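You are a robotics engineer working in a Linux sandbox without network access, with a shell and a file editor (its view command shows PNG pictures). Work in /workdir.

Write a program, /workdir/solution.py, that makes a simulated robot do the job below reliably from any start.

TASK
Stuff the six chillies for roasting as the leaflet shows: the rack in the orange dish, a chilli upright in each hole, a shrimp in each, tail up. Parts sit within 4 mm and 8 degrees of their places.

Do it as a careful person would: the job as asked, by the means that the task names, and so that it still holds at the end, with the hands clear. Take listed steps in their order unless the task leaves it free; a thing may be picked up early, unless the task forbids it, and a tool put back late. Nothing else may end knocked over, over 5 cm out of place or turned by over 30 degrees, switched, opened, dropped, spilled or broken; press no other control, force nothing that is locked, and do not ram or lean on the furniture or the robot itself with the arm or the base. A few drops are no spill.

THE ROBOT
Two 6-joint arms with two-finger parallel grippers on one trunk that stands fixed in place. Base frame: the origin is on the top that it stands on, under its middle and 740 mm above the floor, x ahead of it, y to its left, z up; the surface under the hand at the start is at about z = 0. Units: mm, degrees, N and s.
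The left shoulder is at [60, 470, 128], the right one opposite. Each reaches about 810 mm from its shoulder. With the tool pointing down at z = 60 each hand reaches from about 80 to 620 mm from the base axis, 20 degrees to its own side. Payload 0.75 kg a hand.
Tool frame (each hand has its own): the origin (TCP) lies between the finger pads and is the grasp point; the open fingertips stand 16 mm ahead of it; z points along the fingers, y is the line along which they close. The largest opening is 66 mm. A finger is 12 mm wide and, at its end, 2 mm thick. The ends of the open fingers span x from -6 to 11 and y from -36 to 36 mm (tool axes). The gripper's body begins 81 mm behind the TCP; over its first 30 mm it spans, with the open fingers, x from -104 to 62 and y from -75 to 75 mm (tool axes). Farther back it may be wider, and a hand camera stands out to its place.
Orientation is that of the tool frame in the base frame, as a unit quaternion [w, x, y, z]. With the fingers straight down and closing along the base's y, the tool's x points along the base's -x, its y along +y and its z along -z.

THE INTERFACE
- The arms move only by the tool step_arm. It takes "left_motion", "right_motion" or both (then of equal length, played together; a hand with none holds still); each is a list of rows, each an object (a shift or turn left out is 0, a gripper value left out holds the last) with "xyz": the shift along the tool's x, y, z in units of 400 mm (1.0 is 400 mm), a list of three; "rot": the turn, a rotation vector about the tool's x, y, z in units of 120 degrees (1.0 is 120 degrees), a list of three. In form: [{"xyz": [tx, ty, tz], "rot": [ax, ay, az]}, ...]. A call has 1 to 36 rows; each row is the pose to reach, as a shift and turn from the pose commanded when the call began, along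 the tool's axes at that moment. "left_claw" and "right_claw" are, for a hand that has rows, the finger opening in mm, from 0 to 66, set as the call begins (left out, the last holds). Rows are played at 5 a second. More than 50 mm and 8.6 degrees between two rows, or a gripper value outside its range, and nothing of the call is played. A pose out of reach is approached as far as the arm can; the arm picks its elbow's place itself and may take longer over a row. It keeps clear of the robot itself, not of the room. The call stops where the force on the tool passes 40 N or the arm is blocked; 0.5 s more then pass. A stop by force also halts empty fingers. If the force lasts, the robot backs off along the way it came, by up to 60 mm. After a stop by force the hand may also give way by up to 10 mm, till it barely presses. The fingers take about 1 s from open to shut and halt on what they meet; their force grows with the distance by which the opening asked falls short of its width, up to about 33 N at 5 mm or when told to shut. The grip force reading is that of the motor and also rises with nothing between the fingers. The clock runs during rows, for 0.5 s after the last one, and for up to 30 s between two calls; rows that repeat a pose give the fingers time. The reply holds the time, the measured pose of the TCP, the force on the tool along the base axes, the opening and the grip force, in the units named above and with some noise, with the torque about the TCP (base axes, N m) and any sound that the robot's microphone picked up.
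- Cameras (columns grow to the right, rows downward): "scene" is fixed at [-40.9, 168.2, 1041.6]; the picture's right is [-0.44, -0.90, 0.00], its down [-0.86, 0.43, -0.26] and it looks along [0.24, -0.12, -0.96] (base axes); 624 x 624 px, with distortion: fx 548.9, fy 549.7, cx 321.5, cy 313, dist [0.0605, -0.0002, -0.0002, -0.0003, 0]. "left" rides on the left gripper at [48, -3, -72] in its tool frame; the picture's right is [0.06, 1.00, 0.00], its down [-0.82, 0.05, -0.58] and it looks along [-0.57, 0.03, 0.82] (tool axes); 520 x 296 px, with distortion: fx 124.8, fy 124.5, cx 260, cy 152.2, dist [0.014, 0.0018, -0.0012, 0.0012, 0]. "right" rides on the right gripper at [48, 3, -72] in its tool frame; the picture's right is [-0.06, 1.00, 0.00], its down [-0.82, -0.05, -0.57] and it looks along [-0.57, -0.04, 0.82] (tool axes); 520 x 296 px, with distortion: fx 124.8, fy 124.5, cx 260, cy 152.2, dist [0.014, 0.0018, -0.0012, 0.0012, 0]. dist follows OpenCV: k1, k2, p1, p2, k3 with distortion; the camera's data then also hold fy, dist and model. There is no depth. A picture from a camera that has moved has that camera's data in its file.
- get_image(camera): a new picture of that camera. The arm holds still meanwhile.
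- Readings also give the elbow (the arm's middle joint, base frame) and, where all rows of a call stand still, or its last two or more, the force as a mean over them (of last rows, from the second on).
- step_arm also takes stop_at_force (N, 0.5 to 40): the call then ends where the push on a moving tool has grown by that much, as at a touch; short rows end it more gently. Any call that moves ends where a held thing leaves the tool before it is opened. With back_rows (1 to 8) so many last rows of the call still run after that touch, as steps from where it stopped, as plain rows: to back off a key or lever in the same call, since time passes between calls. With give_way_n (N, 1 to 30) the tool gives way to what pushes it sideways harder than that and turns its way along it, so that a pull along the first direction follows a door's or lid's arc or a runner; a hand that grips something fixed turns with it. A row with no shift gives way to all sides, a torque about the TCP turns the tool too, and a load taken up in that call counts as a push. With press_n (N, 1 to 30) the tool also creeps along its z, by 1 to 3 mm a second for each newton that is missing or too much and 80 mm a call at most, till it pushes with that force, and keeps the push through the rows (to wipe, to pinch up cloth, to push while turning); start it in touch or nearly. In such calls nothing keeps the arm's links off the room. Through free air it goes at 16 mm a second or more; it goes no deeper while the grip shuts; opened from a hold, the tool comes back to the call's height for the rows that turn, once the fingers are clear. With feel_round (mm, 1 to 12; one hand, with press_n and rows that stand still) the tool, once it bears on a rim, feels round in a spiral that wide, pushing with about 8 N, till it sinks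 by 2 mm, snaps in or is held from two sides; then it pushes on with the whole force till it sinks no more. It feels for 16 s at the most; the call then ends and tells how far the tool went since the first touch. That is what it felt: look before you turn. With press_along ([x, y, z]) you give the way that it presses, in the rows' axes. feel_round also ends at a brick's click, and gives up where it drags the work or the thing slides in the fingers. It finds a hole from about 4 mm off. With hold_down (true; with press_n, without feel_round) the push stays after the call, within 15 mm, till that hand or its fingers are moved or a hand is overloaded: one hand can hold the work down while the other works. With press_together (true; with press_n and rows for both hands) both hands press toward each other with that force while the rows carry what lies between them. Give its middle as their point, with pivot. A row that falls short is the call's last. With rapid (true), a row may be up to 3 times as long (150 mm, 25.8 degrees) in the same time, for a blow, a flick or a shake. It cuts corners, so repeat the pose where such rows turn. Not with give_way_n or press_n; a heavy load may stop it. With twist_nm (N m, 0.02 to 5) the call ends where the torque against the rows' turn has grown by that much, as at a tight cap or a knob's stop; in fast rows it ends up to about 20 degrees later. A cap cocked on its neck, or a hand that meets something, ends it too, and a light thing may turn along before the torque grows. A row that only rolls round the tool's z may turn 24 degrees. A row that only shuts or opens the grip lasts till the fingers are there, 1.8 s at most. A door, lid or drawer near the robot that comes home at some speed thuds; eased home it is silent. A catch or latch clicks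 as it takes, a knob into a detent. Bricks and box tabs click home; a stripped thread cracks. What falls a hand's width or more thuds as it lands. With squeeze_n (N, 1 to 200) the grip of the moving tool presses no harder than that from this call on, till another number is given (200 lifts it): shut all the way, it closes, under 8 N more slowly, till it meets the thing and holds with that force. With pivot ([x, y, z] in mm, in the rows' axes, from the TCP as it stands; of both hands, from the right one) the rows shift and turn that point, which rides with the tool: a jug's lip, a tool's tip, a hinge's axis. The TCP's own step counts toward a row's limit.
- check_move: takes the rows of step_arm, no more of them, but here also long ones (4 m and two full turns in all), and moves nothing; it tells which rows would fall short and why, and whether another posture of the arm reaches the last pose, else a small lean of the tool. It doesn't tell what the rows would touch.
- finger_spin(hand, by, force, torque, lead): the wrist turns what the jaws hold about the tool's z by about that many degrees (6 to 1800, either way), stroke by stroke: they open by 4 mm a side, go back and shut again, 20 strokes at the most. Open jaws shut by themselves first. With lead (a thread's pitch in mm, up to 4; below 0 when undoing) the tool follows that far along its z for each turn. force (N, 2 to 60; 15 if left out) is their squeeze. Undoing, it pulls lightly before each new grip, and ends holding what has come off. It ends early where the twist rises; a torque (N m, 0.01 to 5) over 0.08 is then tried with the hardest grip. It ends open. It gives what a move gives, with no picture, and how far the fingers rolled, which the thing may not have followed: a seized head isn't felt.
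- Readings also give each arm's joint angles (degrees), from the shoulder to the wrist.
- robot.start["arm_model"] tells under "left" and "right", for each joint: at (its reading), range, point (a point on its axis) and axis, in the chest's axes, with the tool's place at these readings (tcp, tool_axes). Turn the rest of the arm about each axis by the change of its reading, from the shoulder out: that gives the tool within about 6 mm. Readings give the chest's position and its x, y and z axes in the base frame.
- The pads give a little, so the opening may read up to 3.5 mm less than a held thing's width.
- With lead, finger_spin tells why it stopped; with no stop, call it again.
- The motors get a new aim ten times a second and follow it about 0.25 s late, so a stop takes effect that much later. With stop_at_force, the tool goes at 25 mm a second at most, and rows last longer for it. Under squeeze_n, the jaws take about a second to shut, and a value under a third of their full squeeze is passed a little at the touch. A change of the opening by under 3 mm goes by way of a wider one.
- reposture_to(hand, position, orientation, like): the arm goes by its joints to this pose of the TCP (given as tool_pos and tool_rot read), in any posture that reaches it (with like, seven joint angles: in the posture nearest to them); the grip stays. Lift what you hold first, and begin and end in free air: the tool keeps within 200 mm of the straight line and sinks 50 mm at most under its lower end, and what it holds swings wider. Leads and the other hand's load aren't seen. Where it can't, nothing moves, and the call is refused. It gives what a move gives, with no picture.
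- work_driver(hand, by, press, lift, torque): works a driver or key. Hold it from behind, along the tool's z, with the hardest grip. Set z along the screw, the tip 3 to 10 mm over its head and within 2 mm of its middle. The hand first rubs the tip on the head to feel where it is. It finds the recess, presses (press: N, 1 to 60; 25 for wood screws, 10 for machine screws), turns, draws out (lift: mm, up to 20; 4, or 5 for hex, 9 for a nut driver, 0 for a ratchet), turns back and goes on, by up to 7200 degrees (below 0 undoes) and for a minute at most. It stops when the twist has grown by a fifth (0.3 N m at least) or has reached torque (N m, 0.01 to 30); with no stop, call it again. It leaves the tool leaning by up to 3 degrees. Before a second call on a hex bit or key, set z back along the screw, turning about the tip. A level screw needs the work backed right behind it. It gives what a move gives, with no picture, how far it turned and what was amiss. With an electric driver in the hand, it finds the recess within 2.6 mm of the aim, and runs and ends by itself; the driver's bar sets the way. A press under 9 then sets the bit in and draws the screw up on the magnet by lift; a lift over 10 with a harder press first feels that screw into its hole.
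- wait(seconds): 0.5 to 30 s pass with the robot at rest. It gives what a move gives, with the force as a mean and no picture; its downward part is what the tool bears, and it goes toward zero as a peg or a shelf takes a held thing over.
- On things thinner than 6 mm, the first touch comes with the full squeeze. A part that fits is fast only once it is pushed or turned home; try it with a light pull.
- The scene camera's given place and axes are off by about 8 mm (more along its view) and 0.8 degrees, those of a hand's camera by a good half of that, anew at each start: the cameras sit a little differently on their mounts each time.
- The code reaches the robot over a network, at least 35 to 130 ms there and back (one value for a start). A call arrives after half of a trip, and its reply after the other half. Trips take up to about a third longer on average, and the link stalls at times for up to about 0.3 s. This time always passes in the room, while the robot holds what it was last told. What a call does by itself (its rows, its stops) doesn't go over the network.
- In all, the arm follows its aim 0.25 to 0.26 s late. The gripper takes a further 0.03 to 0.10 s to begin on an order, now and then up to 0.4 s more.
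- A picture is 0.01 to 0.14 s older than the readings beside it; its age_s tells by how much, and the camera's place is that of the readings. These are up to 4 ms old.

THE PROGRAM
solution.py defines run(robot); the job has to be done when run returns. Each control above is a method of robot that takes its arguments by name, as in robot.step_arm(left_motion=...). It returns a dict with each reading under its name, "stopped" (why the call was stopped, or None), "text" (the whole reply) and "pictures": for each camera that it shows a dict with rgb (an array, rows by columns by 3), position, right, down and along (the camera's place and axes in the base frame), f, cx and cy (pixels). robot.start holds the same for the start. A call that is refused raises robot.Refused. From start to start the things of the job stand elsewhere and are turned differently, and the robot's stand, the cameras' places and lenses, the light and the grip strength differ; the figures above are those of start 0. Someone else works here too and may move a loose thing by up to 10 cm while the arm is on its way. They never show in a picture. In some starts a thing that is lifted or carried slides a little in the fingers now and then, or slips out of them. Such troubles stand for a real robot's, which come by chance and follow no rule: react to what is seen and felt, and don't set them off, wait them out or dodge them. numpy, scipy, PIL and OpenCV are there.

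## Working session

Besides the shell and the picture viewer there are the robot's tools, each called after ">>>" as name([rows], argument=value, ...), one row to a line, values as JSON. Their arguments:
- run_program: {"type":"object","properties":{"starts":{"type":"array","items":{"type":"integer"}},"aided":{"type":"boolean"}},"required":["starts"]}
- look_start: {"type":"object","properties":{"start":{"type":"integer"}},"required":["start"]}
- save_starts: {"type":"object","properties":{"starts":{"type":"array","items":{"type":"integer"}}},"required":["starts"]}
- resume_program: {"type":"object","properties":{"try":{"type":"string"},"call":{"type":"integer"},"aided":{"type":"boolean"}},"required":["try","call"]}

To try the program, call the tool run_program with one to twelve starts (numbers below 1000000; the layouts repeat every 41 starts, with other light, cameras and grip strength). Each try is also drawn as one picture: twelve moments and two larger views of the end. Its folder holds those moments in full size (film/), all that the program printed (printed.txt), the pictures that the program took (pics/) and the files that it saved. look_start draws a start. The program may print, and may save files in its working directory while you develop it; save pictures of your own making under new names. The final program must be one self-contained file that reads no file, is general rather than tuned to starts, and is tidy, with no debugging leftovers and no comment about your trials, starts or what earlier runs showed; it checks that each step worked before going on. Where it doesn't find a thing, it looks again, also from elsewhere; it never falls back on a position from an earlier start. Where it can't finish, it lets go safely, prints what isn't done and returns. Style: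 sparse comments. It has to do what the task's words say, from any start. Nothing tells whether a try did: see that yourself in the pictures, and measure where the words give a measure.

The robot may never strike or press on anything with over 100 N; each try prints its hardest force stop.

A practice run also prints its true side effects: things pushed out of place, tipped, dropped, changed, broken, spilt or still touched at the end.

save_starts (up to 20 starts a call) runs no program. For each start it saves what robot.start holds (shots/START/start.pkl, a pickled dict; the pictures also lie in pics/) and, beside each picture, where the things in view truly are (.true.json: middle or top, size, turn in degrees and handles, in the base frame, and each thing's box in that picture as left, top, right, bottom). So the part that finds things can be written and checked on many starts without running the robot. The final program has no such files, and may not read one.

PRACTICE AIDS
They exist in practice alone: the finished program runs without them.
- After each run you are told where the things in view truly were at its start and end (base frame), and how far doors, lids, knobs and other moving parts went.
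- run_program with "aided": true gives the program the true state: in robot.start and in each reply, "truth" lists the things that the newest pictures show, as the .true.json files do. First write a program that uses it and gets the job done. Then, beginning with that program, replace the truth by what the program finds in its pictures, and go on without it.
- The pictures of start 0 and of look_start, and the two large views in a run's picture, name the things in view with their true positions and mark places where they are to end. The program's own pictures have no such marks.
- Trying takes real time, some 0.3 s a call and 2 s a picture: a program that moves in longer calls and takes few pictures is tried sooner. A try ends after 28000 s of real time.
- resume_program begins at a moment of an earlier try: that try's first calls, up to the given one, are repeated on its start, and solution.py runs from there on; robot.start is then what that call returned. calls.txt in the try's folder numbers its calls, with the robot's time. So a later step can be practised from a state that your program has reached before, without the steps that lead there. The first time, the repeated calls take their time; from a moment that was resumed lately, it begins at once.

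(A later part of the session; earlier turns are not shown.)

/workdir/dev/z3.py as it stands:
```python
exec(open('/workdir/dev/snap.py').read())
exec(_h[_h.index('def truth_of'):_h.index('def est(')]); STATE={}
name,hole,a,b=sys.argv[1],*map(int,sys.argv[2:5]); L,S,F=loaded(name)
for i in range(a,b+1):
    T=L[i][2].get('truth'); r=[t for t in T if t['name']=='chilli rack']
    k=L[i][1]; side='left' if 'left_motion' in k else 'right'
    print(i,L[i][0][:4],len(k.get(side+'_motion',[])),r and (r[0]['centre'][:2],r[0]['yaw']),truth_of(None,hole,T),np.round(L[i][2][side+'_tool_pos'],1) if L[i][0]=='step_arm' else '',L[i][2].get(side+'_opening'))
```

```bash
cd /workdir; grep -E '#insp|#mouth|#misfit|SETBACK|nudge_rack' runs/031_start4/trace.txt | sed -E 's/ +/ /g' | cut -c1-170 | sed -n '8,140p'
```

```text
 227 415s #misfit 2.53 R-1,-2,1
 227 415s nudge_rack
 248 450s #misfit 1.26 R-1,-1,0
 274 500s #insp 0 R-1,-1,0 C t3 z40 | S t14 spin10 out1.0 sd-10.5 z70 || C[-3.6 -0.1] S[-15. -3.5 8.9] c[1.2 9.3 0.7] r-3.7 h[ 4. -2.1 1.1]
 287 525s #mouth 0 R-1,-1,0 C t0 z40 | S t3 spin0 out-2.8 sd0.6 z75 || [ 0.6 -1.4] back [-2.7 -0.5 70.8] cam+1 True
 289 527s #mouth 0 R-1,-1,0 C t1 z40 | S t10 spin0 out-6.1 sd-0.8 z77 || [-0.9 -0.8] back [-6.5 0.6 70.9] cam+1 True
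 291 528s #mouth 0 R-1,-1,0 C t5 z40 | S t9 spin0 out-8.3 sd-1.3 z77 || [-3.5 -0.4] back [-8.9 0.8 70.7] cam+1 True
 293 529s #mouth 0 R-1,0,1 C t5 z40 | S t9 spin-1 out-8.1 sd0.5 z77 || [-3.6 -0.4] back [-9.1 0.8 70.7] cam+1 True
 303 546s #insp 0 R-2,0,1 C t0 z40 | S t7 spin-2 out4.7 sd3.2 z68 || C[1.8 1.4] S[ 0.6 6.4 -1.4] c[ 4.4 -2.6 -2.2] r5.0 h[ 0.8 -1.6 0.1]
 313 564s #mouth 0 R-2,0,1 C t0 z40 | S t4 spin-1 out-1.8 sd1.4 z76 || [ 1.2 -1. ] back [-3.2 -0.1 71.1] cam+1 True
 315 566s #mouth 0 R-2,0,1 C t2 z40 | S t10 spin-1 out-5.9 sd1.1 z78 || [-1.2 -0.7] back [-7. -0.2 70.5] cam+1 True
 317 567s #mouth 0 R-2,0,1 C t4 z40 | S t10 spin-1 out-7.1 sd0.3 z78 || [-2.5 0.3] back [-8. 0.6 70.5] cam+1 True
 319 568s #mouth 0 R-2,0,1 C t5 z40 | S t10 spin-1 out-9.2 sd-0.3 z78 || [-3.8 0.5] back [-9.2 0.6 70.5] cam+1 True
 330 586s #insp 0 R-2,0,1 C t2 z40 | S t3 spin-1 out2.7 sd3.5 z69 || C[ 2.9 -0.2] S[1.5 1.8 0.1] c[ 3.1 -4.1 -0.7] r2.0 h[ 2.2 -3. 0. ]
 340 604s #mouth 0 R-2,0,1 C t1 z40 | S t5 spin-1 out-4.1 sd-0.2 z76 || [ 0.5 -0.6] back [-4.2 -0.1 71.5] cam+1 True
 342 606s #mouth 0 R-2,0,1 C t3 z40 | S t11 spin-1 out-8.2 sd-0.4 z78 || [-2.3 0.5] back [-7.5 0.2 71. ] cam+1 True
 344 607s #mouth 0 R-2,0,1 C t4 z40 | S t11 spin-1 out-9.2 sd-0.3 z78 || [-2.7 0.7] back [-7.9 -0.1 71. ] cam+1 True
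 346 608s #mouth 0 R-3,0,1 C t6 z40 | S t11 spin-1 out-9.0 sd0.7 z78 || [-4. 0.4] back [-9.2 -0.7 71. ] cam+1 True
 355 624s #insp 0 R-3,0,1 C t6 z40 | S t5 spin-1 out-1.2 sd-0.8 z72 || C[ 0.3 -5. ] S[-0.2 -5.6 -0.6] c[-1.5 0.8 1.7] r-0.6 h[ 2.2 0.9 -0.1]
 378 670s #insp 1 R-3,0,1 C t3 z40 | S t12 spin-2 out1.9 sd-5.4 z71 || C[-4.2 -1.2] S[-13. -2. -3.3] c[1.8 5.4 1.4] r-0.7 h[ 2.9 -1.4 1.3]
 389 692s #mouth 1 R-3,0,1 C t1 z40 | S t5 spin1 out-3.5 sd-1.3 z75 || [0.6 0. ] back [-4. 0.7 71.3] cam+1 True
 391 694s #mouth 1 R-3,0,1 C t2 z40 | S t11 spin1 out-6.2 sd0.2 z77 || [-1. -0.5] back [-6.4 -0.2 70.6] cam+1 True
 393 695s #mouth 1 R-3,0,1 C t5 z40 | S t11 spin1 out-7.4 sd-0.6 z76 || [-3.1 -0.3] back [-8.1 0.5 70.3] cam+1 True
 395 696s #mouth 1 R-3,0,1 C t5 z40 | S t11 spin1 out-8.6 sd-1.4 z77 || [-3.5 1. ] back [-8.3 1.2 70.8] cam+1 True
 397 697s #mouth 1 R-3,0,1 C t5 z41 | S t11 spin1 out-8.4 sd-0.4 z77 || [-3.4 -0.4] back [-8.2 0.4 70.9] cam+1 True
 399 698s #mouth 1 R-4,0,1 C t6 z41 | S t11 spin1 out-7.6 sd-1.6 z77 || [-4. 1.7] back [-8.9 1.6 71.2] cam+1 True
 409 716s #insp 1 R-3,0,1 C t0 z40 | S t7 spin-1 out4.2 sd1.3 z68 || C[1. 1.5] S[-1.4 6.5 -0.8] c[ 4.9 -1.7 -2.5] r5.0 h[ 1.3 -2.1 -0.1]
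 422 733s #mouth 1 R-3,0,1 C t1 z40 | S t4 spin0 out-5.2 sd0.0 z77 || [-0.5 -0.3] back [-3.9 -0.2 71.7] cam-1 True
 424 734s #mouth 1 R-3,0,1 C t4 z40 | S t10 spin0 out-9.3 sd-0.2 z79 || [-3.4 0.8] back [-7.5 0.2 71.5] cam-1 True
 426 736s #mouth 1 R-3,0,1 C t4 z40 | S t10 spin0 out-9.2 sd0.8 z79 || [-3.5 0.3] back [-7.6 -0.2 71.5] cam-1 True
 428 737s #mouth 1 R-3,0,1 C t6 z40 | S t10 spin0 out-9.2 sd0.8 z79 || [-4.2 -0.3] back [-7.8 -0.8 71.8] cam-1 True
 437 753s #insp 1 R-3,0,1 C t6 z40 | S t6 spin0 out-4.2 sd-0.2 z72 || C[ 0. -5.3] S[ 0.4 -6.3 -0.5] c[-3.6 0.1 1.6] r-1.0 h[ 0.5 0.5 -0.2]
 448 772s #mouth 1 R-3,0,1 C t6 z40 | S t5 spin0 out-4.2 sd-0.2 z77 || [-4.1 -0.1] back [-3.1 0.5 71.9] cam+1 True
 460 790s #insp 1 R-3,0,1 C t0 z40 | S t7 spin0 out4.8 sd-0.9 z68 || C[0.2 2.3] S[0.5 6.6 0.1] c[ 5.6 0.1 -1.9] r4.3 h[1.8 0.4 0.4]
 470 809s #mouth 1 R-3,0,1 C t0 z40 | S t5 spin-1 out-4.2 sd-0.2 z77 || [1. 0.2] back [-2.9 0.1 71.4] cam+1 True
 472 810s #mouth 1 R-3,0,1 C t2 z40 | S t11 spin-1 out-8.2 sd0.6 z78 || [-2. 0.2] back [-6.4 -0.3 70.7] cam+1 True
 474 812s #mouth 1 R-3,0,1 C t6 z40 | S t11 spin-1 out-10.5 sd-1.0 z78 || [-4.6 0.9] back [-9.2 0.8 70.9] cam+1 True
 483 827s #insp 1 R-3,0,1 C t5 z40 | S t5 spin-1 out-1.9 sd1.4 z72 || C[ 0.9 -5. ] S[ 0.3 -5.7 -0.2] c[-1.8 -1.5 1.6] r-0.7 h[ 2. -1.2 -0.2]
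 506 877s #insp 2 R-3,0,1 C t4 z40 | S t19 spin1 out-8.9 sd-2.3 z75 || C[-1. -4.3] S[ -5.2 -18.4 -1.5] c[-8. 1.7 5.6] r-14.1 h[ 3.5 -1.2 1.4]
 521 904s #mouth 2 R-3,0,1 C t6 z40 | S t5 spin2 out-3.4 sd-0.3 z75 || [-3.5 -0.7] back [-3.7 -0.2 71. ] cam+1 True
 523 906s #mouth 2 R-3,0,1 C t6 z40 | S t11 spin2 out-7.7 sd-1.5 z77 || [-3.3 -0.5] back [-7.7 1. 70.5] cam+1 True
 525 907s #mouth 2 R-3,0,1 C t6 z40 | S t11 spin2 out-9.8 sd-2.1 z77 || [-3.5 -0.3] back [-9.1 1.3 70.2] cam+1 True
 527 908s #mouth 2 R-3,0,1 C t6 z40 | S t11 spin2 out-9.8 sd-2.1 z77 || [-3.5 -0. ] back [-9.3 1.6 70.5] cam+1 True
 529 910s #mouth 2 R-4,0,1 C t6 z40 | S t11 spin2 out-8.9 sd-2.3 z77 || [-3.8 -0.3] back [-9.8 1.4 70.8] cam+1 True
 539 926s #insp 2 R-4,0,1 C t0 z40 | S t6 spin1 out6.8 sd-0.2 z68 || C[0.4 2.1] S[0.3 6.1 0.5] c[ 5.5 -0.7 -1.8] r4.0 h[ 2. -0.7 0.4]
 549 945s #mouth 2 R-3,0,1 C t0 z40 | S t5 spin0 out-2.4 sd-0.5 z77 || [-0.3 -0.9] back [-2.2 0.3 71. ] cam+1 True
 551 947s #mouth 2 R-3,0,1 C t1 z40 | S t11 spin0 out-7.3 sd0.5 z79 || [-1.8 -0.6] back [-7.2 -0.3 71.3] cam+1 True
 553 948s #mouth 2 R-3,0,1 C t5 z40 | S t11 spin0 out-9.8 sd-2.1 z78 || [-4. 0.3] back [-8.7 1.6 70.8] cam+1 True
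 564 966s #insp 2 R-3,0,1 C t4 z40 | S t4 spin0 out-0.2 sd0.1 z71 || C[-0.6 -2.6] S[-0.9 -3.7 0.1] c[ 0.1 -0.6 1.3] r-1.1 h[ 2.4 -1.2 0.1]
 588 1011s #insp 3 R-3,0,1 C t2 z40 | S t15 spin148 out-35.3 sd2.2 z73 || C[ 2.5 -1.5] S[ 6.9 -23.3 142.9] c[-35.5 4.4 3.6] r-19.5 h[-2.4 4.8 1.9]
 600 1040s #mouth 3 R-3,0,1 C t4 z40 | S t5 spin4 out2.5 sd1.4 z72 || [-2.8 1.6] back [-3. -0.4 70.6] cam-1 True
 602 1042s #mouth 3 R-3,0,1 C t2 z40 | S t5 spin5 out-1.4 sd0.7 z74 || [-0.9 -0.1] back [-6.6 -1.4 70.7] cam-1 True
 604 1043s #mouth 3 R-3,0,1 C t4 z40 | S t5 spin5 out-3.6 sd1.3 z74 || [-2.7 1.2] back [-8.3 -0.3 70.7] cam-1 True
 606 1044s #mouth 3 R-3,0,1 C t4 z40 | S t5 spin5 out-4.4 sd0.1 z74 || [-2.7 0.9] back [-8.9 -1.6 71.1] cam-1 True
 608 1045s #mouth 3 R-3,0,1 C t4 z40 | S t5 spin5 out-4.4 sd0.1 z74 || [-2.8 0.5] back [-9. -1.7 71.1] cam-1 True
 610 1047s #mouth 3 R-3,0,1 C t4 z40 | S t5 spin5 out-4.4 sd0.1 z74 || [-3.1 0.6] back [-9.4 -1.5 70.3] cam-1 True
 612 1048s #mouth 3 R-3,0,1 C t5 z40 | S t5 spin5 out-5.5 sd0.9 z74 || [-4. 0.8] back [-10.6 -0.8 70.2] cam-1 True
 621 1064s #insp 3 R-3,0,1 C t2 z40 | S t7 spin4 out5.1 sd4.0 z68 || C[-2.3 2.1] S[-5.7 3.8 2.9] c[ 5.1 3.7 -1.2] r1.6 h[ 3. -0.6 0.3]
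 631 1078s #mouth 3 R-3,0,1 C t0 z40 | S t3 spin1 out-3.4 sd0.3 z76 || [ 0.8 -0.7] back [-4. -0.1 71.5] cam+1 True
 633 1080s #mouth 3 R-3,0,1 C t1 z40 | S t10 spin1 out-6.7 sd1.7 z76 || [-0.6 -0.4] back [-6.3 0.6 69.6] cam+1 True
 635 1081s #mouth 3 R-3,0,1 C t3 z40 | S t10 spin1 out-8.7 sd1.3 z76 || [-2.6 0.6] back [-8.2 0.9 69.5] cam+1 True
 637 1082s #mouth 3 R-3,0,1 C t6 z40 | S t10 spin1 out-9.6 sd1.1 z76 || [-4.2 0. ] back [-8.9 0.3 69.3] cam+1 True
 648 1102s #insp 3 R-3,0,1 C t3 z40 | S t3 spin1 out0.6 sd1.0 z71 || C[-0.3 -2.3] S[-0.7 -4. 0.2] c[0.9 1.1 2.1] r-1.7 h[3.5 0.6 0.8]
 671 1144s #insp 4 R-3,0,1 C t2 z40 | S t16 spin137 out-36.4 sd8.2 z71 || C[ 1.6 -2.4] S[ 0.6 -20.3 134.4] c[-36.6 8.3 2.2] r-17.2 h[-2.3 4.4 1.4]
 682 1172s #mouth 4 R-3,0,1 C t1 z40 | S t4 spin0 out-3.1 sd-0.6 z74 || [-1. 0.6] back [-4. -0.7 70.5] cam-1 False
 684 1174s #mouth 4 R-3,0,1 C t1 z40 | S t10 spin0 out-7.4 sd0.6 z77 || [-1.7 1. ] back [-7.2 0.3 71. ] cam-1 True
 686 1175s #mouth 4 R-3,0,1 C t1 z40 | S t10 spin0 out-7.4 sd0.6 z76 || [-1.8 0.8] back [-7.3 0.3 70.5] cam-1 True
 688 1176s #mouth 4 R-3,0,1 C t5 z40 | S t10 spin0 out-8.2 sd-0.6 z76 || [-3.3 -0.5] back [-8.3 -0.6 70.4] cam-1 True
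 690 1177s #mouth 4 R-3,0,1 C t5 z40 | S t10 spin1 out-7.6 sd1.6 z76 || [-3.3 0.5] back [-7.8 1.8 70.3] cam-1 True
 692 1178s #mouth 4 R-3,0,1 C t5 z40 | S t10 spin1 out-7.4 sd0.6 z76 || [-3.5 0.8] back [-7.3 0.6 70.2] cam-1 False
 694 1180s #mouth 4 R-3,0,1 C t5 z40 | S t10 spin0 out-8.0 sd-1.6 z76 || [-3.4 -0.6] back [-7.9 -1.5 70.1] cam-1 True
 705 1197s #insp 4 R-3,0,1 C t4 z40 | S t4 spin0 out-1.7 sd-2.4 z71 || C[ 1.8 -3.8] S[ 0.7 -4.1 0.7] c[-1.7 -2.2 1.5] r-0.3 h[ 1. -1.9 0.3]
 720 1216s #mouth 4 R-3,0,1 C t4 z40 | S t5 spin0 out-3.3 sd0.4 z77 || [-2.9 -1.4] back [-3.2 0.2 72.2] cam+1 True
 722 1218s #mouth 4 R-3,0,1 C t5 z40 | S t11 spin0 out-6.8 sd2.7 z78 || [-2.9 -1.2] back [-6.6 1.8 71. ] cam+1 True
 724 1219s #mouth 4 R-2,-1,1 C t6 z40 | S t10 spin0 out-8.0 sd3.5 z77 || [-3.9 2.4] back [-8.5 3.7 70.5] cam+1 True
 726 1221s #mouth 4 R-2,-1,1 C t6 z40 | S t10 spin0 out-8.7 sd2.3 z77 || [-3.8 2.1] back [-8.4 3. 70.4] cam+1 True
 735 1237s #insp 4 R-2,-1,1 C t6 z40 | S t6 spin0 out-2.5 sd1.5 z72 || C[-2.5 -5.1] S[-2.8 -6.7 -1.9] c[-1.9 1.6 2.1] r-1.6 h[2.5 0.3 0.1]
 745 1251s #mouth 4 R-2,-1,1 C t5 z40 | S t4 spin2 out-3.3 sd0.4 z76 || [-4.4 1.2] back [-4. 0. 71.9] cam+1 True
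 754 1267s #insp 4 R-2,-1,1 C t3 z40 | S t3 spin2 out0.1 sd-1.0 z71 || C[ 0.2 -2. ] S[ 1.1 -3.9 1.6] c[ 0.6 -0.1 1.6] r-1.9 h[3. 0.1 0.4]
 775 1306s #insp 5 R-2,-1,1 C t4 z40 | S t18 spin129 out-34.1 sd7.6 z72 || C[ 2.6 -2.9] S[ 2.8 -22.3 125.7] c[-34. 8.4 2.8] r-17.8 h[-1.4 4.3 1.2]
 791 1333s #mouth 5 R-2,-1,1 C t1 z40 | S t3 spin1 out-3.0 sd-0.6 z76 || [-0.1 -0.7] back [-4.2 -0.1 71.1] cam+1 True
 793 1335s #mouth 5 R-2,-1,1 C t3 z40 | S t9 spin1 out-7.1 sd-0.3 z78 || [-1.9 -0.8] back [-7.6 -0.2 71. ] cam+1 True
 795 1336s #mouth 5 R-2,-1,1 C t4 z40 | S t9 spin1 out-8.1 sd-0.5 z78 || [-2.8 -2. ] back [-8.7 -0.1 70.4] cam+1 True
 797 1338s #mouth 5 R-2,-1,1 C t5 z40 | S t9 spin1 out-8.4 sd1.4 z78 || [-3. 0.1] back [-9. 1.4 70.3] cam+1 True
 799 1339s #mouth 5 R-2,0,1 C t6 z40 | S t9 spin1 out-9.2 sd0.3 z77 || [-3.9 -2. ] back [-9.2 -0.6 69.7] cam+1 True
 808 1354s #insp 5 R-2,0,1 C t5 z40 | S t5 spin1 out-3.2 sd0.4 z72 || C[ 2.3 -4.8] S[ 1.6 -6.4 1. ] c[-1.7 -0.9 1.8] r-1.6 h[ 2.5 -0. -0.1]
 813 1364s #misfit 4.13 R-2,0,1
 813 1364s nudge_rack
 833 1399s #misfit 1.17 R1,-1,0
 837 1405s #insp 0 R1,-1,0 C t6 z40 | S t13 spin0 out8.2 sd-0.7 z65 || C[0.9 6.8] S[ 1.7 13.1 0.8] c[ 7.6 1.2 -4.3] r6.3 h[0.1 1.9 0.7]
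 841 1414s #insp 1 R1,-1,0 C t6 z40 | S t13 spin0 out7.5 sd1.7 z66 || C[0.9 6.3] S[ 2.1 12.6 0.7] c[ 7.5 -1. -3.9] r6.4 h[ 0.2 -0.1 0.9]
 845 1423s #insp 2 R1,-1,0 C t4 z40 | S t9 spin1 out6.3 sd1.2 z67 || C[0.8 4.7] S[1.8 8.7 0.9] c[ 6.9 -1.1 -2.5] r4.0 h[ 1.8 -0.4 0.7]
 849 1432s #insp 3 R1,-1,0 C t0 z40 | S t3 spin0 out4.9 sd0.6 z69 || C[-0.5 2.5] S[-0.2 1.9 0.1] c[5.2 1.1 0. ] r-0.6 h[3.8 0.9 0.8]
 853 1441s #insp 4 R1,-1,0 C t6 z40 | S t6 spin5 out-1.9 sd-0.6 z72 || C[ 1.3 -4.9] S[ 1.8 -5.6 4.8] c[-1.6 0.1 2.8] r-0.7 h[ 2.1 -0.1 1. ]
 857 1450s #insp 5 R1,-1,0 C t6 z40 | S t6 spin0 out-1.6 sd-1.3 z72 || C[ 2.7 -4.9] S[ 3.4 -5.6 0.6] c[-1.9 -1. 2.7] r-0.7 h[1.8 1.1 0.9]
 861 1459s #insp 0 R1,-1,0 C t6 z40 | S t13 spin0 out8.2 sd-0.7 z65 || C[0.9 7.2] S[ 1.5 13.6 0.6] c[ 7.9 1. -4.2] r6.5 h[0.1 1.7 1. ]
 874 1482s #mouth 0 R1,-1,0 C t1 z40 | S t5 spin-1 out-2.8 sd0.6 z74 || [-0.3 0.2] back [-3.1 0.2 69.9] cam+1 True
 876 1483s #mouth 0 R1,-1,0 C t3 z40 | S t11 spin-1 out-8.8 sd0.8 z77 || [-2.4 -0.4] back [-7.5 -0.7 70.9] cam+1 True
 878 1484s #mouth 0 R0,0,0 C t7 z40 | S t11 spin-1 out-9.3 sd-1.1 z77 || [-4.1 -0.2] back [-8.3 1. 70.3] cam+1 True
 887 1500s #insp 0 R0,0,0 C t5 z40 | S t5 spin-2 out-1.8 sd0.4 z72 || C[ 0.7 -4.7] S[ 0.3 -5.9 -1.7] c[-1.2 -0.5 1.5] r-1.3 h[ 2.6 0.2 -0.4]
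 891 1509s #insp 1 R0,0,0 C t4 z40 | S t11 spin0 out6.4 sd0.9 z66 || C[0.6 5.4] S[ 1.2 11. 0.1] c[ 7.2 -1.1 -3.2] r5.6 h[ 0.8 -0.4 0.9]
 904 1531s #mouth 1 R0,0,0 C t2 z40 | S t6 spin-1 out-4.3 sd-0.9 z77 || [0.3 0.6] back [-3.6 1. 72.1] cam+1 False
 906 1533s #mouth 1 R0,0,0 C t0 z40 | S t12 spin0 out-8.0 sd0.9 z77 || [-2.3 -0. ] back [-6.7 -1.3 70.1] cam+1 False
 908 1534s #mouth 1 R0,0,0 C t7 z40 | S t11 spin-1 out-9.9 sd1.3 z76 || [-4.9 0. ] back [-8.9 -0.8 69.3] cam+1 False
 918 1550s #insp 1 R0,0,0 C t6 z40 | S t6 spin0 out-2.3 sd-1.3 z72 || C[-0.1 -5.9] S[-0.4 -6.3 -0.4] c[-1.9 1.6 1.9] r-0.4 h[ 2.3 1.5 -0.1]
 922 1559s #insp 2 R0,0,0 C t3 z40 | S t9 spin0 out7.2 sd1.0 z67 || C[0.3 4.6] S[1. 8.3 0.5] c[ 7. -1. -2.6] r3.8 h[ 2.1 -0.6 0.6]
 934 1581s #mouth 2 R0,0,0 C t0 z40 | S t4 spin0 out-3.9 sd1.3 z75 || [-0.8 0.2] back [-2.9 -1. 70.5] cam-1 True
 936 1582s #mouth 2 R0,0,0 C t1 z40 | S t11 spin0 out-7.3 sd-0.0 z78 || [-1.7 0.2] back [-6.6 -0. 71.4] cam-1 True
 938 1584s #mouth 2 R0,0,0 C t4 z40 | S t10 spin0 out-9.0 sd1.4 z77 || [-3.2 0.1] back [-7.7 -0.7 71.1] cam-1 True
 940 1585s #mouth 2 R0,0,0 C t5 z40 | S t10 spin0 out-9.0 sd1.4 z77 || [-3.8 0. ] back [-8. -1.7 70.5] cam-1 True
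 949 1599s #insp 2 R0,0,0 C t6 z40 | S t6 spin-1 out-4.1 sd0.3 z72 || C[-0.1 -6. ] S[-0.6 -7.9 -1.7] c[-3.1 -0. 1.9] r-1.9 h[ 2. 0.1 -0.5]
 962 1622s #mouth 2 R0,0,0 C t6 z40 | S t3 spin1 out-3.4 sd-0.8 z79 || [-4.7 0.1] back [-3.2 1.1 72.6] cam-1 True
 973 1640s #insp 2 R0,0,0 C t6 z40 | S t5 spin1 out-3.4 sd-0.8 z72 || C[ 0.1 -5.5] S[ 0.4 -6.2 0.5] c[-3.8 0.8 1.6] r-0.7 h[ 0.2 0.9 -0.2]
 985 1657s #mouth 2 R0,1,0 C t6 z40 | S t4 spin0 out-1.8 sd1.9 z77 || [-4.2 2.1] back [-3.8 -0.6 72.2] cam-1 True
 994 1673s #insp 2 R-1,1,0 C t5 z40 | S t8 spin2 out2.6 sd-6.2 z70 || C[-2.9 -3. ] S[-7.9 0.4 2.1] c[ 1.4 5.1 -0.2] r3.3 h[ 1.6 -0.3 0.2]
 998 1682s #insp 3 R-1,1,0 C t5 z40 | S t9 spin0 out7.0 sd-0.0 z67 || C[1. 4.8] S[ 2. 11.7 -0.2] c[ 7. 0.4 -2.5] r6.9 h[0.3 1.7 1.8]
1008 1701s #mouth 3 R-1,1,0 C t3 z40 | S t8 spin1 out-3.2 sd-0.1 z76 || [ 0.7 -1.6] back [-3. -0.2 71.6] cam-1 True
1010 1703s #mouth 3 R-1,1,0 C t2 z40 | S t15 spin1 out-8.5 sd0.8 z77 || [-2.3 -0.6] back [-7.2 0.5 70.5] cam-1 True
1012 1704s #mouth 3 R-1,1,0 C t6 z40 | S t15 spin1 out-9.4 sd0.6 z76 || [-4.4 0.1] back [-9. 0.6 69.6] cam-1 True
1021 1720s #insp 3 R0,1,0 C t3 z40 | S t1 spin0 out3.1 sd-0.8 z70 || C[ 0.4 -1.1] S[-1.4 -1.1 -1.4] c[ 3. -1.9 1. ] r0.0 h[ 3.7 -2.2 0.6]
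1031 1738s #mouth 3 R0,1,0 C t1 z40 | S t5 spin2 out-2.4 sd1.1 z76 || [0.8 0.3] back [-2.8 -0.6 71.4] cam-1 True
1033 1740s #mouth 3 R0,1,0 C t4 z40 | S t11 spin2 out-7.5 sd1.0 z77 || [-3.2 0.2] back [-7.7 0.2 70.7] cam-1 True
1035 1741s #mouth 3 R0,1,0 C t5 z40 | S t11 spin2 out-8.5 sd0.8 z77 || [-3.8 0.1] back [-8.4 -0.4 70.9] cam-1 True
1044 1757s #insp 3 R0,1,0 C t7 z40 | S t6 spin2 out-3.6 sd1.8 z72 || C[-0.1 -5.9] S[-0.3 -8.5 0.2] c[-3.4 1.2 3.3] r-2.5 h[2.2 1. 0.8]
1054 1771s #mouth 3 R0,1,0 C t6 z40 | S t3 spin1 out-3.2 sd-0.1 z76 || [-4.6 0. ] back [-4.5 -0.4 71.7] cam+1 True
1063 1788s #insp 3 R0,1,0 C t6 z40 | S t6 spin1 out-2.4 sd1.1 z72 || C[-0.1 -6.1] S[-1.2 -7.5 -0.2] c[-2.6 0.7 2.9] r-1.3 h[2.4 0. 0.6]
1067 1797s #insp 4 R0,1,0 C t3 z40 | S t8 spin5 out6.2 sd0.1 z68 || C[1. 3.5] S[3.1 4.5 3.7] c[ 6. -0.1 -1.3] r1.0 h[3.2 0.5 0.4]
1078 1816s #mouth 4 R0,1,0 C t3 z40 | S t2 spin0 out-3.3 sd1.1 z76 || [ 0.4 -1. ] back [-3.8 0.9 71.4] cam-1 True
1080 1818s #mouth 4 R0,1,0 C t1 z40 | S t8 spin0 out-6.2 sd0.5 z77 || [-2. -1.4] back [-5.7 0.7 70.5] cam-1 True
1082 1819s #mouth 4 R0,1,0 C t5 z40 | S t8 spin0 out-8.6 sd2.0 z76 || [-4.1 0.8] back [-7.8 2. 69.8] cam-1 False
1091 1835s #insp 4 R0,1,1 C t5 z40 | S t5 spin-1 out-1.7 sd-2.4 z72 || C[ 0.2 -5. ] S[ 2.1 -3.4 2.9] c[-1.8 -0.8 2.3] r1.6 h[ 0.8 -0.4 1.3]
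1095 1844s #insp 5 R0,1,1 C t1 z40 | S t10 spin-1 out5.5 sd-2.0 z68 || C[0.6 1.9] S[ 3. 6.4 -1.9] c[ 5.4 -1.8 -1.5] r4.5 h[1.7 0.5 0.8]
```

```bash
cd /workdir; export OMP_NUM_THREADS=1; for a in "0 293 300" "0 319 327" "1 399 406" "1 448 457" "2 529 536" "3 612 618" "2 985 991" "3 1012 1018"; do echo "== $a"; python3 dev/z3.py 031_4 $a | cut -c1-150; done
```

```text
== 0 293 300
293 get_ 0 ([261.0, 23.0], -101.0)  C t5 z40 | S t9 spin-1 out-8.1 sd0.5 z77  None
294 step 5 ([260.0, 23.0], -101.0)  C t2 z40 | S t3 spin-1 out1.3 sd1.8 z74 [297.6  69.3  99.6] 13.4
295 step 3 ([260.0, 23.0], -101.0)  C t1 z40 | S t3 spin-1 out2.1 sd0.6 z72 [298.7  69.9  96.9] 13.4
296 step 2 ([260.0, 23.0], -101.0)  C t1 z40 | S t3 spin-1 out1.3 sd1.8 z71 [297.1  69.4  96.5] 13.4
297 step 4 ([260.0, 23.0], -101.0)  C t0 z40 | S t7 spin-2 out4.7 sd3.2 z68 [297.   69.5  96.1] 30.5
298 step 6 ([260.0, 23.0], -101.0)  C t0 z40 | S t7 spin-2 out4.7 sd3.2 z68 [294.5  69.3 160.7] 30.5
299 step 2 ([260.0, 23.0], -101.0)  C t0 z40 | S t7 spin-2 out4.7 sd3.2 z68 [294.7  69.  162.1] 66.1
300 step 15 ([260.0, 23.0], -101.0)  C t0 z40 | S t7 spin-2 out4.7 sd3.2 z68 [308.1  90.1 159. ] 66.1
== 0 319 327
319 get_ 0 ([260.0, 23.0], -101.0)  C t5 z40 | S t10 spin-1 out-9.2 sd-0.3 z78  None
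320 step 5 ([260.0, 23.0], -101.0)  C t5 z40 | S t4 spin-1 out-1.0 sd0.2 z75 [295.6  71.2  97.1] 13.7
321 step 3 ([260.0, 23.0], -101.0)  C t3 z40 | S t4 spin-1 out-0.0 sd-0.0 z73 [296.4  71.5  94.5] 13.7
322 step 2 ([260.0, 23.0], -101.0)  C t3 z40 | S t4 spin-1 out-0.0 sd-0.0 z72 [296.8  71.3  94. ] 13.7
323 step 2 ([260.0, 23.0], -101.0)  C t3 z40 | S t4 spin-1 out-0.8 sd1.2 z72 [295.5  70.1  93.6] 13.7
324 step 4 ([260.0, 23.0], -101.0)  C t2 z40 | S t3 spin-1 out2.7 sd3.5 z69 [295.1  70.2  92.9] 29.8
325 step 6 ([260.0, 23.0], -101.0)  C t2 z40 | S t3 spin-1 out2.7 sd3.5 z69 [291.2  71.1 158.7] 29.8
326 step 2 ([260.0, 23.0], -101.0)  C t2 z40 | S t3 spin-1 out2.7 sd3.5 z69 [291.   70.6 160.4] 66.0
327 step 15 ([260.0, 23.0], -101.0)  C t2 z40 | S t3 spin-1 out2.7 sd3.5 z69 [307.   90.1 159.7] 66.0
== 1 399 406
399 get_ 0 ([258.0, 23.0], -101.0)  C t6 z41 | S t11 spin1 out-7.6 sd-1.6 z77  None
400 step 5 ([258.0, 23.0], -101.0)  C t3 z40 | S t7 spin2 out-0.3 sd-0.9 z74 [284.   15.6  95.6] 13.7
401 step 3 ([259.0, 23.0], -101.0)  C t2 z40 | S t7 spin2 out-0.1 sd0.1 z72 [284.3  14.9  93.3] 13.7
402 step 2 ([259.0, 23.0], -101.0)  C t3 z40 | S t7 spin2 out-1.3 sd-0.7 z71 [283.8  15.4  93.3] 13.7
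403 step 4 ([259.0, 23.0], -101.0)  C t0 z40 | S t7 spin-1 out4.2 sd1.3 z68 [284.1  14.9  93.4] 29.8
404 step 6 ([259.0, 23.0], -101.0)  C t0 z40 | S t7 spin-1 out4.2 sd1.3 z68 [281.4  17.  158.6] 29.8
405 step 2 ([259.0, 23.0], -101.0)  C t0 z40 | S t7 spin-1 out4.2 sd1.3 z68 [281.3  16.7 159.5] 65.8
406 step 14 ([259.0, 23.0], -101.0)  C t0 z40 | S t7 spin-1 out4.2 sd1.3 z68 [296.9  33.2 158.6] 65.8
== 1 448 457
448 get_ 0 ([259.0, 23.0], -101.0)  C t6 z40 | S t5 spin0 out-4.2 sd-0.2 z77  None
449 step 2 ([259.0, 23.0], -101.0)  C t3 z40 | S t6 spin0 out-0.5 sd3.2 z78 [282.6  12.2 101.4] 13.5
450 step 2 ([259.0, 23.0], -101.0)  C t3 z40 | S t4 spin0 out-3.6 sd-2.3 z71 [280.6  17.3  95.3] 13.5
451 step 2 ([259.0, 23.0], -101.0)  C t2 z40 | S t5 spin0 out-3.3 sd-0.4 z74 [280.8  15.2  97.7] 13.5
452 step 2 ([259.0, 23.0], -101.0)  C t2 z40 | S t5 spin0 out-1.3 sd-0.7 z72 [282.4  15.1  95.2] 13.4
453 step 2 ([259.0, 23.0], -101.0)  C t4 z40 | S t4 spin0 out-2.3 sd-0.5 z71 [281.4  15.9  94.9] 13.4
454 step 4 ([259.0, 23.0], -101.0)  C t0 z40 | S t7 spin0 out4.8 sd-0.9 z68 [281.2  16.2  95. ] 30.3
455 step 6 ([259.0, 23.0], -101.0)  C t0 z40 | S t7 spin0 out4.8 sd-0.9 z68 [277.4  17.9 160.1] 30.3
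456 step 2 ([259.0, 23.0], -101.0)  C t0 z40 | S t7 spin0 out4.8 sd-0.9 z68 [277.3  17.4 161.4] 65.9
457 step 14 ([259.0, 23.0], -101.0)  C t0 z40 | S t7 spin0 out4.8 sd-0.9 z68 [294.8  34.1 157.2] 65.9
== 2 529 536
529 get_ 0 ([258.0, 23.0], -101.0)  C t6 z40 | S t11 spin2 out-8.9 sd-2.3 z77  None
530 step 5 ([258.0, 23.0], -101.0)  C t6 z40 | S t5 spin1 out-1.6 sd-1.6 z74 [270.2 -40.4  96.3] 13.7
531 step 3 ([258.0, 23.0], -101.0)  C t3 z40 | S t5 spin2 out0.6 sd-1.0 z72 [272.2 -41.5  94.6] 13.7
532 step 2 ([258.0, 23.0], -101.0)  C t3 z40 | S t5 spin2 out-0.2 sd0.1 z72 [270.8 -41.6  94.4] 13.7
533 step 4 ([258.0, 23.0], -101.0)  C t0 z40 | S t6 spin1 out6.8 sd-0.2 z68 [270.8 -41.6  94.3] 29.7
534 step 6 ([258.0, 23.0], -101.0)  C t0 z40 | S t6 spin1 out6.8 sd-0.2 z68 [267.2 -40.2 158.3] 29.7
535 step 2 ([258.0, 23.0], -101.0)  C t0 z40 | S t6 spin1 out6.8 sd-0.2 z68 [267.2 -40.2 158.3] 65.5
536 step 14 ([258.0, 23.0], -101.0)  C t0 z40 | S t6 spin1 out6.8 sd-0.2 z68 [285.8 -21.7 158.2] 65.5
== 3 612 618
612 get_ 0 ([259.0, 23.0], -101.0)  C t5 z40 | S t5 spin5 out-5.5 sd0.9 z74  None
613 step 5 ([259.0, 23.0], -101.0)  C t3 z40 | S t2 spin4 out2.5 sd1.4 z71 [236.1  82.   97.2] 13.2
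614 step 3 ([259.0, 23.0], -101.0)  C t3 z40 | S t2 spin4 out2.5 sd1.4 z70 [235.9  81.6  95.7] 13.2
615 step 4 ([259.0, 23.0], -101.0)  C t2 z40 | S t7 spin4 out5.1 sd4.0 z68 [235.8  82.2  95. ] 30.4
616 step 6 ([259.0, 23.0], -101.0)  C t2 z40 | S t7 spin4 out5.1 sd4.0 z68 [239.3  80.6 160.5] 30.4
617 step 2 ([259.0, 23.0], -101.0)  C t2 z40 | S t7 spin4 out5.1 sd4.0 z68 [240.3  81.1 162.6] 65.9
618 step 14 ([259.0, 23.0], -101.0)  C t2 z40 | S t7 spin4 out5.1 sd4.0 z68 [249.6 101.2 159.2] 65.9
== 2 985 991
985 get_ 0 ([262.0, 24.0], -102.0)  C t6 z40 | S t4 spin0 out-1.8 sd1.9 z77  None
986 step 3 ([262.0, 24.0], -102.0)  C t6 z40 | S t2 spin0 out-2.2 sd-0.1 z74 [279.4 -41.   96.1] 13.9
987 step 3 ([262.0, 24.0], -102.0)  C t5 z40 | S t2 spin0 out-0.0 sd0.5 z71 [280.9 -41.9  92.7] 13.9
988 step 4 ([261.0, 24.0], -102.0)  C t5 z40 | S t8 spin2 out2.6 sd-6.2 z70 [281.  -41.8  92.2] 29.9
989 step 6 ([261.0, 24.0], -102.0)  C t5 z40 | S t8 spin2 out2.6 sd-6.2 z70 [279.8 -40.2 157.5] 30.0
990 step 2 ([261.0, 24.0], -102.0)  C t5 z40 | S t8 spin2 out2.6 sd-6.2 z70 [279.8 -40.2 157.5] 66.1
991 step 18 ([261.0, 24.0], -102.0)  C t5 z40 | S t8 spin2 out2.6 sd-6.2 z70 [286.3 -23.4 157.4] 66.1
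== 3 1012 1018
1012 get_ 0 ([261.0, 24.0], -102.0)  C t6 z40 | S t15 spin1 out-9.4 sd0.6 z76  None
1013 step 5 ([262.0, 24.0], -102.0)  C t4 z40 | S t9 spin1 out-1.2 sd0.3 z74 [238.9  84.1  98.5] 13.4
1014 step 3 ([262.0, 24.0], -102.0)  C t4 z40 | S t9 spin1 out-1.2 sd0.3 z73 [239.   83.9  97.4] 13.4
1015 step 4 ([262.0, 24.0], -102.0)  C t3 z40 | S t1 spin0 out3.1 sd-0.8 z70 [239.1  84.   95.5] 30.4
1016 step 6 ([262.0, 24.0], -102.0)  C t3 z40 | S t1 spin0 out3.1 sd-0.8 z70 [243.4  82.2 159.9] 30.4
1017 step 2 ([262.0, 24.0], -102.0)  C t3 z40 | S t1 spin0 out3.1 sd-0.8 z70 [243.7  82.7 162.5] 66.0
1018 step 14 ([262.0, 24.0], -102.0)  C t3 z40 | S t1 spin0 out3.1 sd-0.8 z70 [251.5 103.  158.6] 66.0
```

```bash
cd /workdir; grep -E '#insp|#misfit|SETBACK|nudge_rack|nestle' runs/031_start10/trace.txt | sed -E 's/ +/ /g' | cut -c1-150 | sed -n '9,140p'; python3 dev/rackmove.py 031_4 031_10
```

```text
 213 361s #insp 4 R0,1,0 C t3 z40 || C[-0.1 -2.5]
 250 428s #insp 3 R0,1,0 C t4 z40 || C[ 3. -2.6]
 256 445s #misfit 1.29 R0,1,0
 279 490s #insp 0 R0,1,0 C t3 z40 | S t16 spin4 out0.4 sd-8.2 z71 || C[-4.1 -0.9] S[-15.9 -7.1 2.8] c[-0.1 8.1 2.2] r-6.4 h[ 4.3 -2.2 1.3]
 279 490s nestle 0
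 313 533s #insp 0 R0,1,0 C t2 z40 | S t4 spin1 out2.1 sd3.7 z70 || C[2.5 0.1] S[2.4 1.5 1.5] c[ 2.9 -3.6 -0.4] r1.4 h[ 2.1 -2.5 0.2]
 313 533s nestle 0
 345 579s #insp 0 R-1,1,0 C t3 z40 | S t3 spin0 out-0.3 sd1.0 z71 || C[ 1. -2.9] S[-0. -3. -0.1] c[ 0. -1.7 0.6] r-0.2 h[ 2. -1.6 -0.4]
 368 627s #insp 1 R-1,1,0 C t0 z40 | S t10 spin2 out5.2 sd-2.3 z69 || C[-0.2 2.7] S[-9.2 3.4 1.4] c[ 5.4 2. -0.7] r0.7 h[ 3.3 -3.5 1. ]
 368 627s nestle 1
 398 674s #insp 1 R-1,2,0 C t0 z40 | S t7 spin2 out5.5 sd-0.3 z68 || C[-0.1 1.7] S[3.5 6.3 2. ] c[ 5.1 0.7 -2.1] r4.7 h[1.5 1.9 0.1]
 398 674s nestle 1
 422 713s #insp 1 R-1,2,0 C t6 z40 | S t6 spin0 out-3.3 sd1.9 z72 || C[-0.5 -5.6] S[-0.8 -6.4 -1.2] c[-2.7 -1.4 2.3] r-0.7 h[ 1.6 -1.6 0.4]
 422 713s nestle 1
 442 750s #insp 1 R-1,2,0 C t6 z40 | S t6 spin1 out-3.6 sd-0.0 z72 || C[ 0.3 -6.1] S[ 0.1 -4. -0.3] c[-3.2 -0.1 1.7] r2.1 h[-0.3 0.1 0.6]
 442 750s nestle 1
 468 790s #insp 1 R-1,2,0 C t0 z40 | S t7 spin0 out5.5 sd-0.3 z68 || C[-0. 2.] S[0.8 5.5 1.1] c[ 5.7 0.6 -1.9] r3.5 h[2.5 0.7 0. ]
 489 836s #insp 2 R-1,2,0 C t3 z40 | S t18 spin6 out-2.7 sd-7.7 z73 || C[-3.5 -0.4] S[-13.5 -12.5 3.5] c[-3. 7.5 3.8] r-12.2 h[ 4.6 -1.6 1.6]
 489 836s nestle 2
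 513 873s #insp 2 R-1,0,0 C t5 z40 | S t9 spin1 out1.9 sd3.8 z70 || C[ 3.4 -2.9] S[8.8 0.2 1.3] c[ 1.6 -3.8 0.3] r3.2 h[1.8 1. 0.5]
 513 873s nestle 2
 546 915s #insp 2 R-1,0,0 C t2 z40 | S t4 spin0 out3.6 sd1.5 z69 || C[ 0.6 -0.2] S[-0.9 3.7 -0.6] c[ 3.8 -1.9 -0.6] r3.9 h[ 1.8 -2.1 0.6]
 546 915s nestle 2
 571 951s #insp 2 R-1,0,0 C t5 z40 | S t5 spin0 out-0.0 sd-3.0 z72 || C[-1.1 -3.5] S[-1.2 -4.9 0. ] c[-0.2 2. 1.6] r-1.5 h[3. 1.2 0. ]
 593 995s #insp 3 R-1,0,0 C t2 z40 | S t14 spin144 out-36.7 sd4.9 z71 || C[ 1.9 -2. ] S[ -0.3 -19.2 142.1] c[-37.1 6.1 1.5] r-16.0 h[-1.8 3.3 1.2]
 593 995s nestle 3
 630 1053s #insp 3 R-1,0,0 C t1 z40 | S t4 spin2 out5.3 sd0.7 z69 || C[-0.4 2.5] S[-0.7 4.3 1.7] c[ 5.4 0.7 -1.2] r1.8 h[ 2.8 -0.3 0.3]
 630 1053s nestle 3
 654 1089s #insp 3 R0,0,0 C t6 z40 | S t6 spin0 out-1.7 sd0.8 z72 || C[-0.6 -6.1] S[-1.7 -7.6 -1.2] c[-1.9 0.5 2. ] r-1.5 h[ 3.1 -0.1 -0.4]
 678 1134s #insp 4 R0,0,0 C t3 z40 | S t14 spin123 out-31.4 sd11.3 z72 || C[ 0.1 -4. ] S[ 3.4 -17.4 120.6] c[-32.7 11.6 3. ] r-14.8 h[-2.2 4.3 1.3]
 678 1134s nestle 4
 708 1191s #insp 4 R0,0,0 C t4 z40 | S t4 spin1 out-0.5 sd-0.5 z71 || C[-0.7 -3.4] S[-4.4 -1.7 -1. ] c[ 0.1 -1.4 1.1] r1.7 h[ 1.4 -3.6 0.5]
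 746 1265s #insp 5 R0,0,0 C t4 z40 | S t15 spin94 out-27.6 sd20.5 z70 || C[-1.9 -4.3] S[ -8.2 -13.7 93.2] c[-27. 19.7 0.6] r-11.9 h[0.3 3.7 0.8]
 746 1265s nestle 5
 782 1314s #insp 5 R1,0,1 C t1 z40 | S t2 spin-1 out4.4 sd0.7 z70 || C[-0.3 1.2] S[-0.1 2.2 -0.1] c[3.9 1.1 0.5] r0.9 h[2.6 1. 1.3]
 782 1314s nestle 5
 807 1356s #insp 5 R1,0,1 C t4 z40 | S t4 spin-1 out1.1 sd2.3 z71 || C[-2.8 -3.4] S[-3.2 -3.8 -0.4] c[-0.1 2.2 3.3] r-0.4 h[2.5 0.1 2.1]
 807 1356s nestle 5
 835 1401s #insp 5 R1,0,1 C t0 z40 | S t1 spin-1 out4.6 sd-1.3 z70 || C[0.4 1.7] S[-1.9 0. -0.7] c[ 3.8 -0.9 2.6] r-1.7 h[ 3.5 -1.7 2.7]
 835 1401s nestle 5
 867 1447s #insp 5 R1,0,1 C t1 z40 | S t7 spin0 out6.2 sd1.9 z68 || C[-0.1 2.4] S[-1.8 6.6 1.5] c[ 5.9 1.9 -1.3] r4.2 h[2.1 0.4 1.1]
 867 1447s nestle 5
 892 1489s #insp 5 R1,0,1 C t6 z40 | S t6 spin-1 out-1.5 sd-1.0 z72 || C[ 0.1 -5.9] S[ 0.3 -6. 0.4] c[-2.4 -1.3 2.8] r-0.0 h[ 1.7 -1.3 0.9]
 897 1500s #misfit 1.68 R1,0,1
 901 1506s #insp 0 R1,0,1 C t4 z40 | S t11 spin-1 out6.8 sd3.0 z66 || C[1.7 3.8] S[ 2.4 10.8 -0.3] c[ 5.8 -1.6 -3.4] r7.0 h[-0.3 -0.1 0.6]
 905 1515s #insp 1 R1,0,1 C t5 z40 | S t13 spin0 out6.5 sd0.5 z66 || C[0.5 5.6] S[ 2.2 12.6 0.6] c[ 6.9 0.1 -3.5] r7.0 h[-0.3 1.1 1.2]
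 909 1526s #insp 2 R1,0,1 C t3 z40 | S t8 spin0 out6.2 sd-1.1 z68 || C[1.5 6.9] S[0.9 8.1 0.9] c[ 8.9 0.5 -3.4] r1.2 h[ 3.9 0.8 -0.1]
 913 1535s #insp 3 R1,0,1 C t6 z40 | S t6 spin-1 out-2.8 sd1.0 z72 || C[-0.9 -6. ] S[ 0.8 -8.8 -1.7] c[-1.3 2.2 1.6] r-2.8 h[ 4.3 3.1 -1.2]
 917 1546s #insp 4 R1,0,1 C t0 z40 | S t10 spin-1 out5.3 sd0.4 z68 || C[-0.6 1.8] S[-7.5 10.6 -0.3] c[ 5.5 0.4 -1.3] r8.8 h[-0.3 -3.5 2.8]
 921 1556s #insp 5 R1,0,1 C t6 z40 | S t6 spin-1 out-1.5 sd-1.0 z72 || C[-0.1 -5.7] S[-2.2 -6.2 -1.2] c[-2.1 -1.7 2.1] r-0.6 h[ 2. -2.6 0.2]
 925 1564s #insp 0 R1,0,1 C t4 z40 | S t11 spin-1 out6.8 sd3.0 z66 || C[2.2 4.8] S[ 2.1 11.5 -0.9] c[ 6.3 -2.3 -3.9] r6.6 h[-0.2 -0.7 0.4]
 925 1564s nestle 0
 950 1602s #insp 0 R2,1,1 C t5 z40 | S t5 spin-4 out-2.7 sd-0.8 z71 || C[-2.2 -3.9] S[-1.3 -5.4 -3.4] c[-2.6 1.6 1.3] r-1.5 h[ 0.8 1.6 -0.2]
 950 1602s nestle 0
 969 1632s #insp 0 R2,1,1 C t4 z40 | S t4 spin-1 out-0.5 sd0.9 z71 || C[ 0.1 -2.9] S[ 0.6 -4.3 0.1] c[-0.9 0. 1.3] r-1.4 h[ 1.8 0.4 -0.1]
 973 1641s #insp 1 R2,1,1 C t6 z40 | S t14 spin0 out7.5 sd0.4 z65 || C[-0.1 6.3] S[ 1.3 14.3 0.9] c[ 7.1 0.5 -4.6] r8.0 h[-1. 0.8 0.8]
 973 1641s nestle 1
 999 1687s #insp 1 R2,1,1 C t6 z40 | S t6 spin1 out-3.7 sd-0.3 z72 || C[-0.1 -5.4] S[ 0.2 -7.1 1.3] c[-2.3 1. 2.2] r-1.7 h[2.3 0.8 0. ]
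 999 1687s nestle 1
1025 1732s #insp 1 R2,1,1 C t1 z40 | S t9 spin0 out5.5 sd0.6 z67 || C[0.3 2.1] S[1.5 9.2 0.7] c[ 4.7 0. -3.2] r7.1 h[-0.3 0.6 0.1]
1025 1732s nestle 1
1049 1770s #insp 1 R2,1,1 C t6 z40 | S t6 spin10 out-4.2 sd-4.2 z72 || C[-0. -5.] S[-0.5 -7.2 9.4] c[-3.9 4.1 2.3] r-2.2 h[1. 1.2 0.3]
1053 1780s #insp 2 R2,1,1 C t6 z40 | S t12 spin0 out8.1 sd-2.3 z66 || C[-1.3 6.2] S[-2.9 11.2 -0.1] c[ 7.7 1.8 -3.1] r5.0 h[1.1 0.2 1.2]
1053 1780s nestle 2
1078 1817s #insp 2 R2,1,1 C t6 z40 | S t6 spin1 out-4.0 sd-1.8 z72 || C[-0. -5.5] S[-0.5 -7.1 1.1] c[-3. 1.7 2.3] r-1.6 h[1.7 1.1 0.2]
1078 1817s nestle 2
1098 1850s #insp 2 R2,1,1 C t6 z40 | S t6 spin0 out-3.8 sd-0.8 z72 || C[-0. -5.6] S[-0.5 -6.8 -0.2] c[-3.1 1. 2.2] r-1.2 h[1.4 0.8 0.2]
1098 1850s nestle 2
 self.nestle(hole) if self.inspected == hole else self.unchecked.add(hole)
 File "solution.py", line 2153, in nestle
deliver.reach3         n  24 mean out  0.00 |x| 0.00 |y| 0.04 |yaw| 0.04  >=2mm: 0
nestle.grip0           n  48 mean out  0.02 |x| 0.02 |y| 0.04 |yaw| 0.00  >=2mm: 0
nestle.grip30          n  48 mean out -0.02 |x| 0.02 |y| 0.00 |yaw| 0.00  >=2mm: 0
nestle.look            n 224 mean out -0.04 |x| 0.04 |y| 0.02 |yaw| 0.01  >=2mm: 0
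nestle.reach3          n  48 mean out  0.02 |x| 0.02 |y| 0.00 |yaw| 0.00  >=2mm: 0
nestle.reach6          n  48 mean out -0.04 |x| 0.04 |y| 0.02 |yaw| 0.02  >=2mm: 0
nestle.reach7          n  39 mean out  0.03 |x| 0.03 |y| 0.05 |yaw| 0.00  >=2mm: 1
nudge_rack.reach3      n   2 mean out  1.50 |x| 1.50 |y| 1.00 |yaw| 1.00  >=2mm: 1
```

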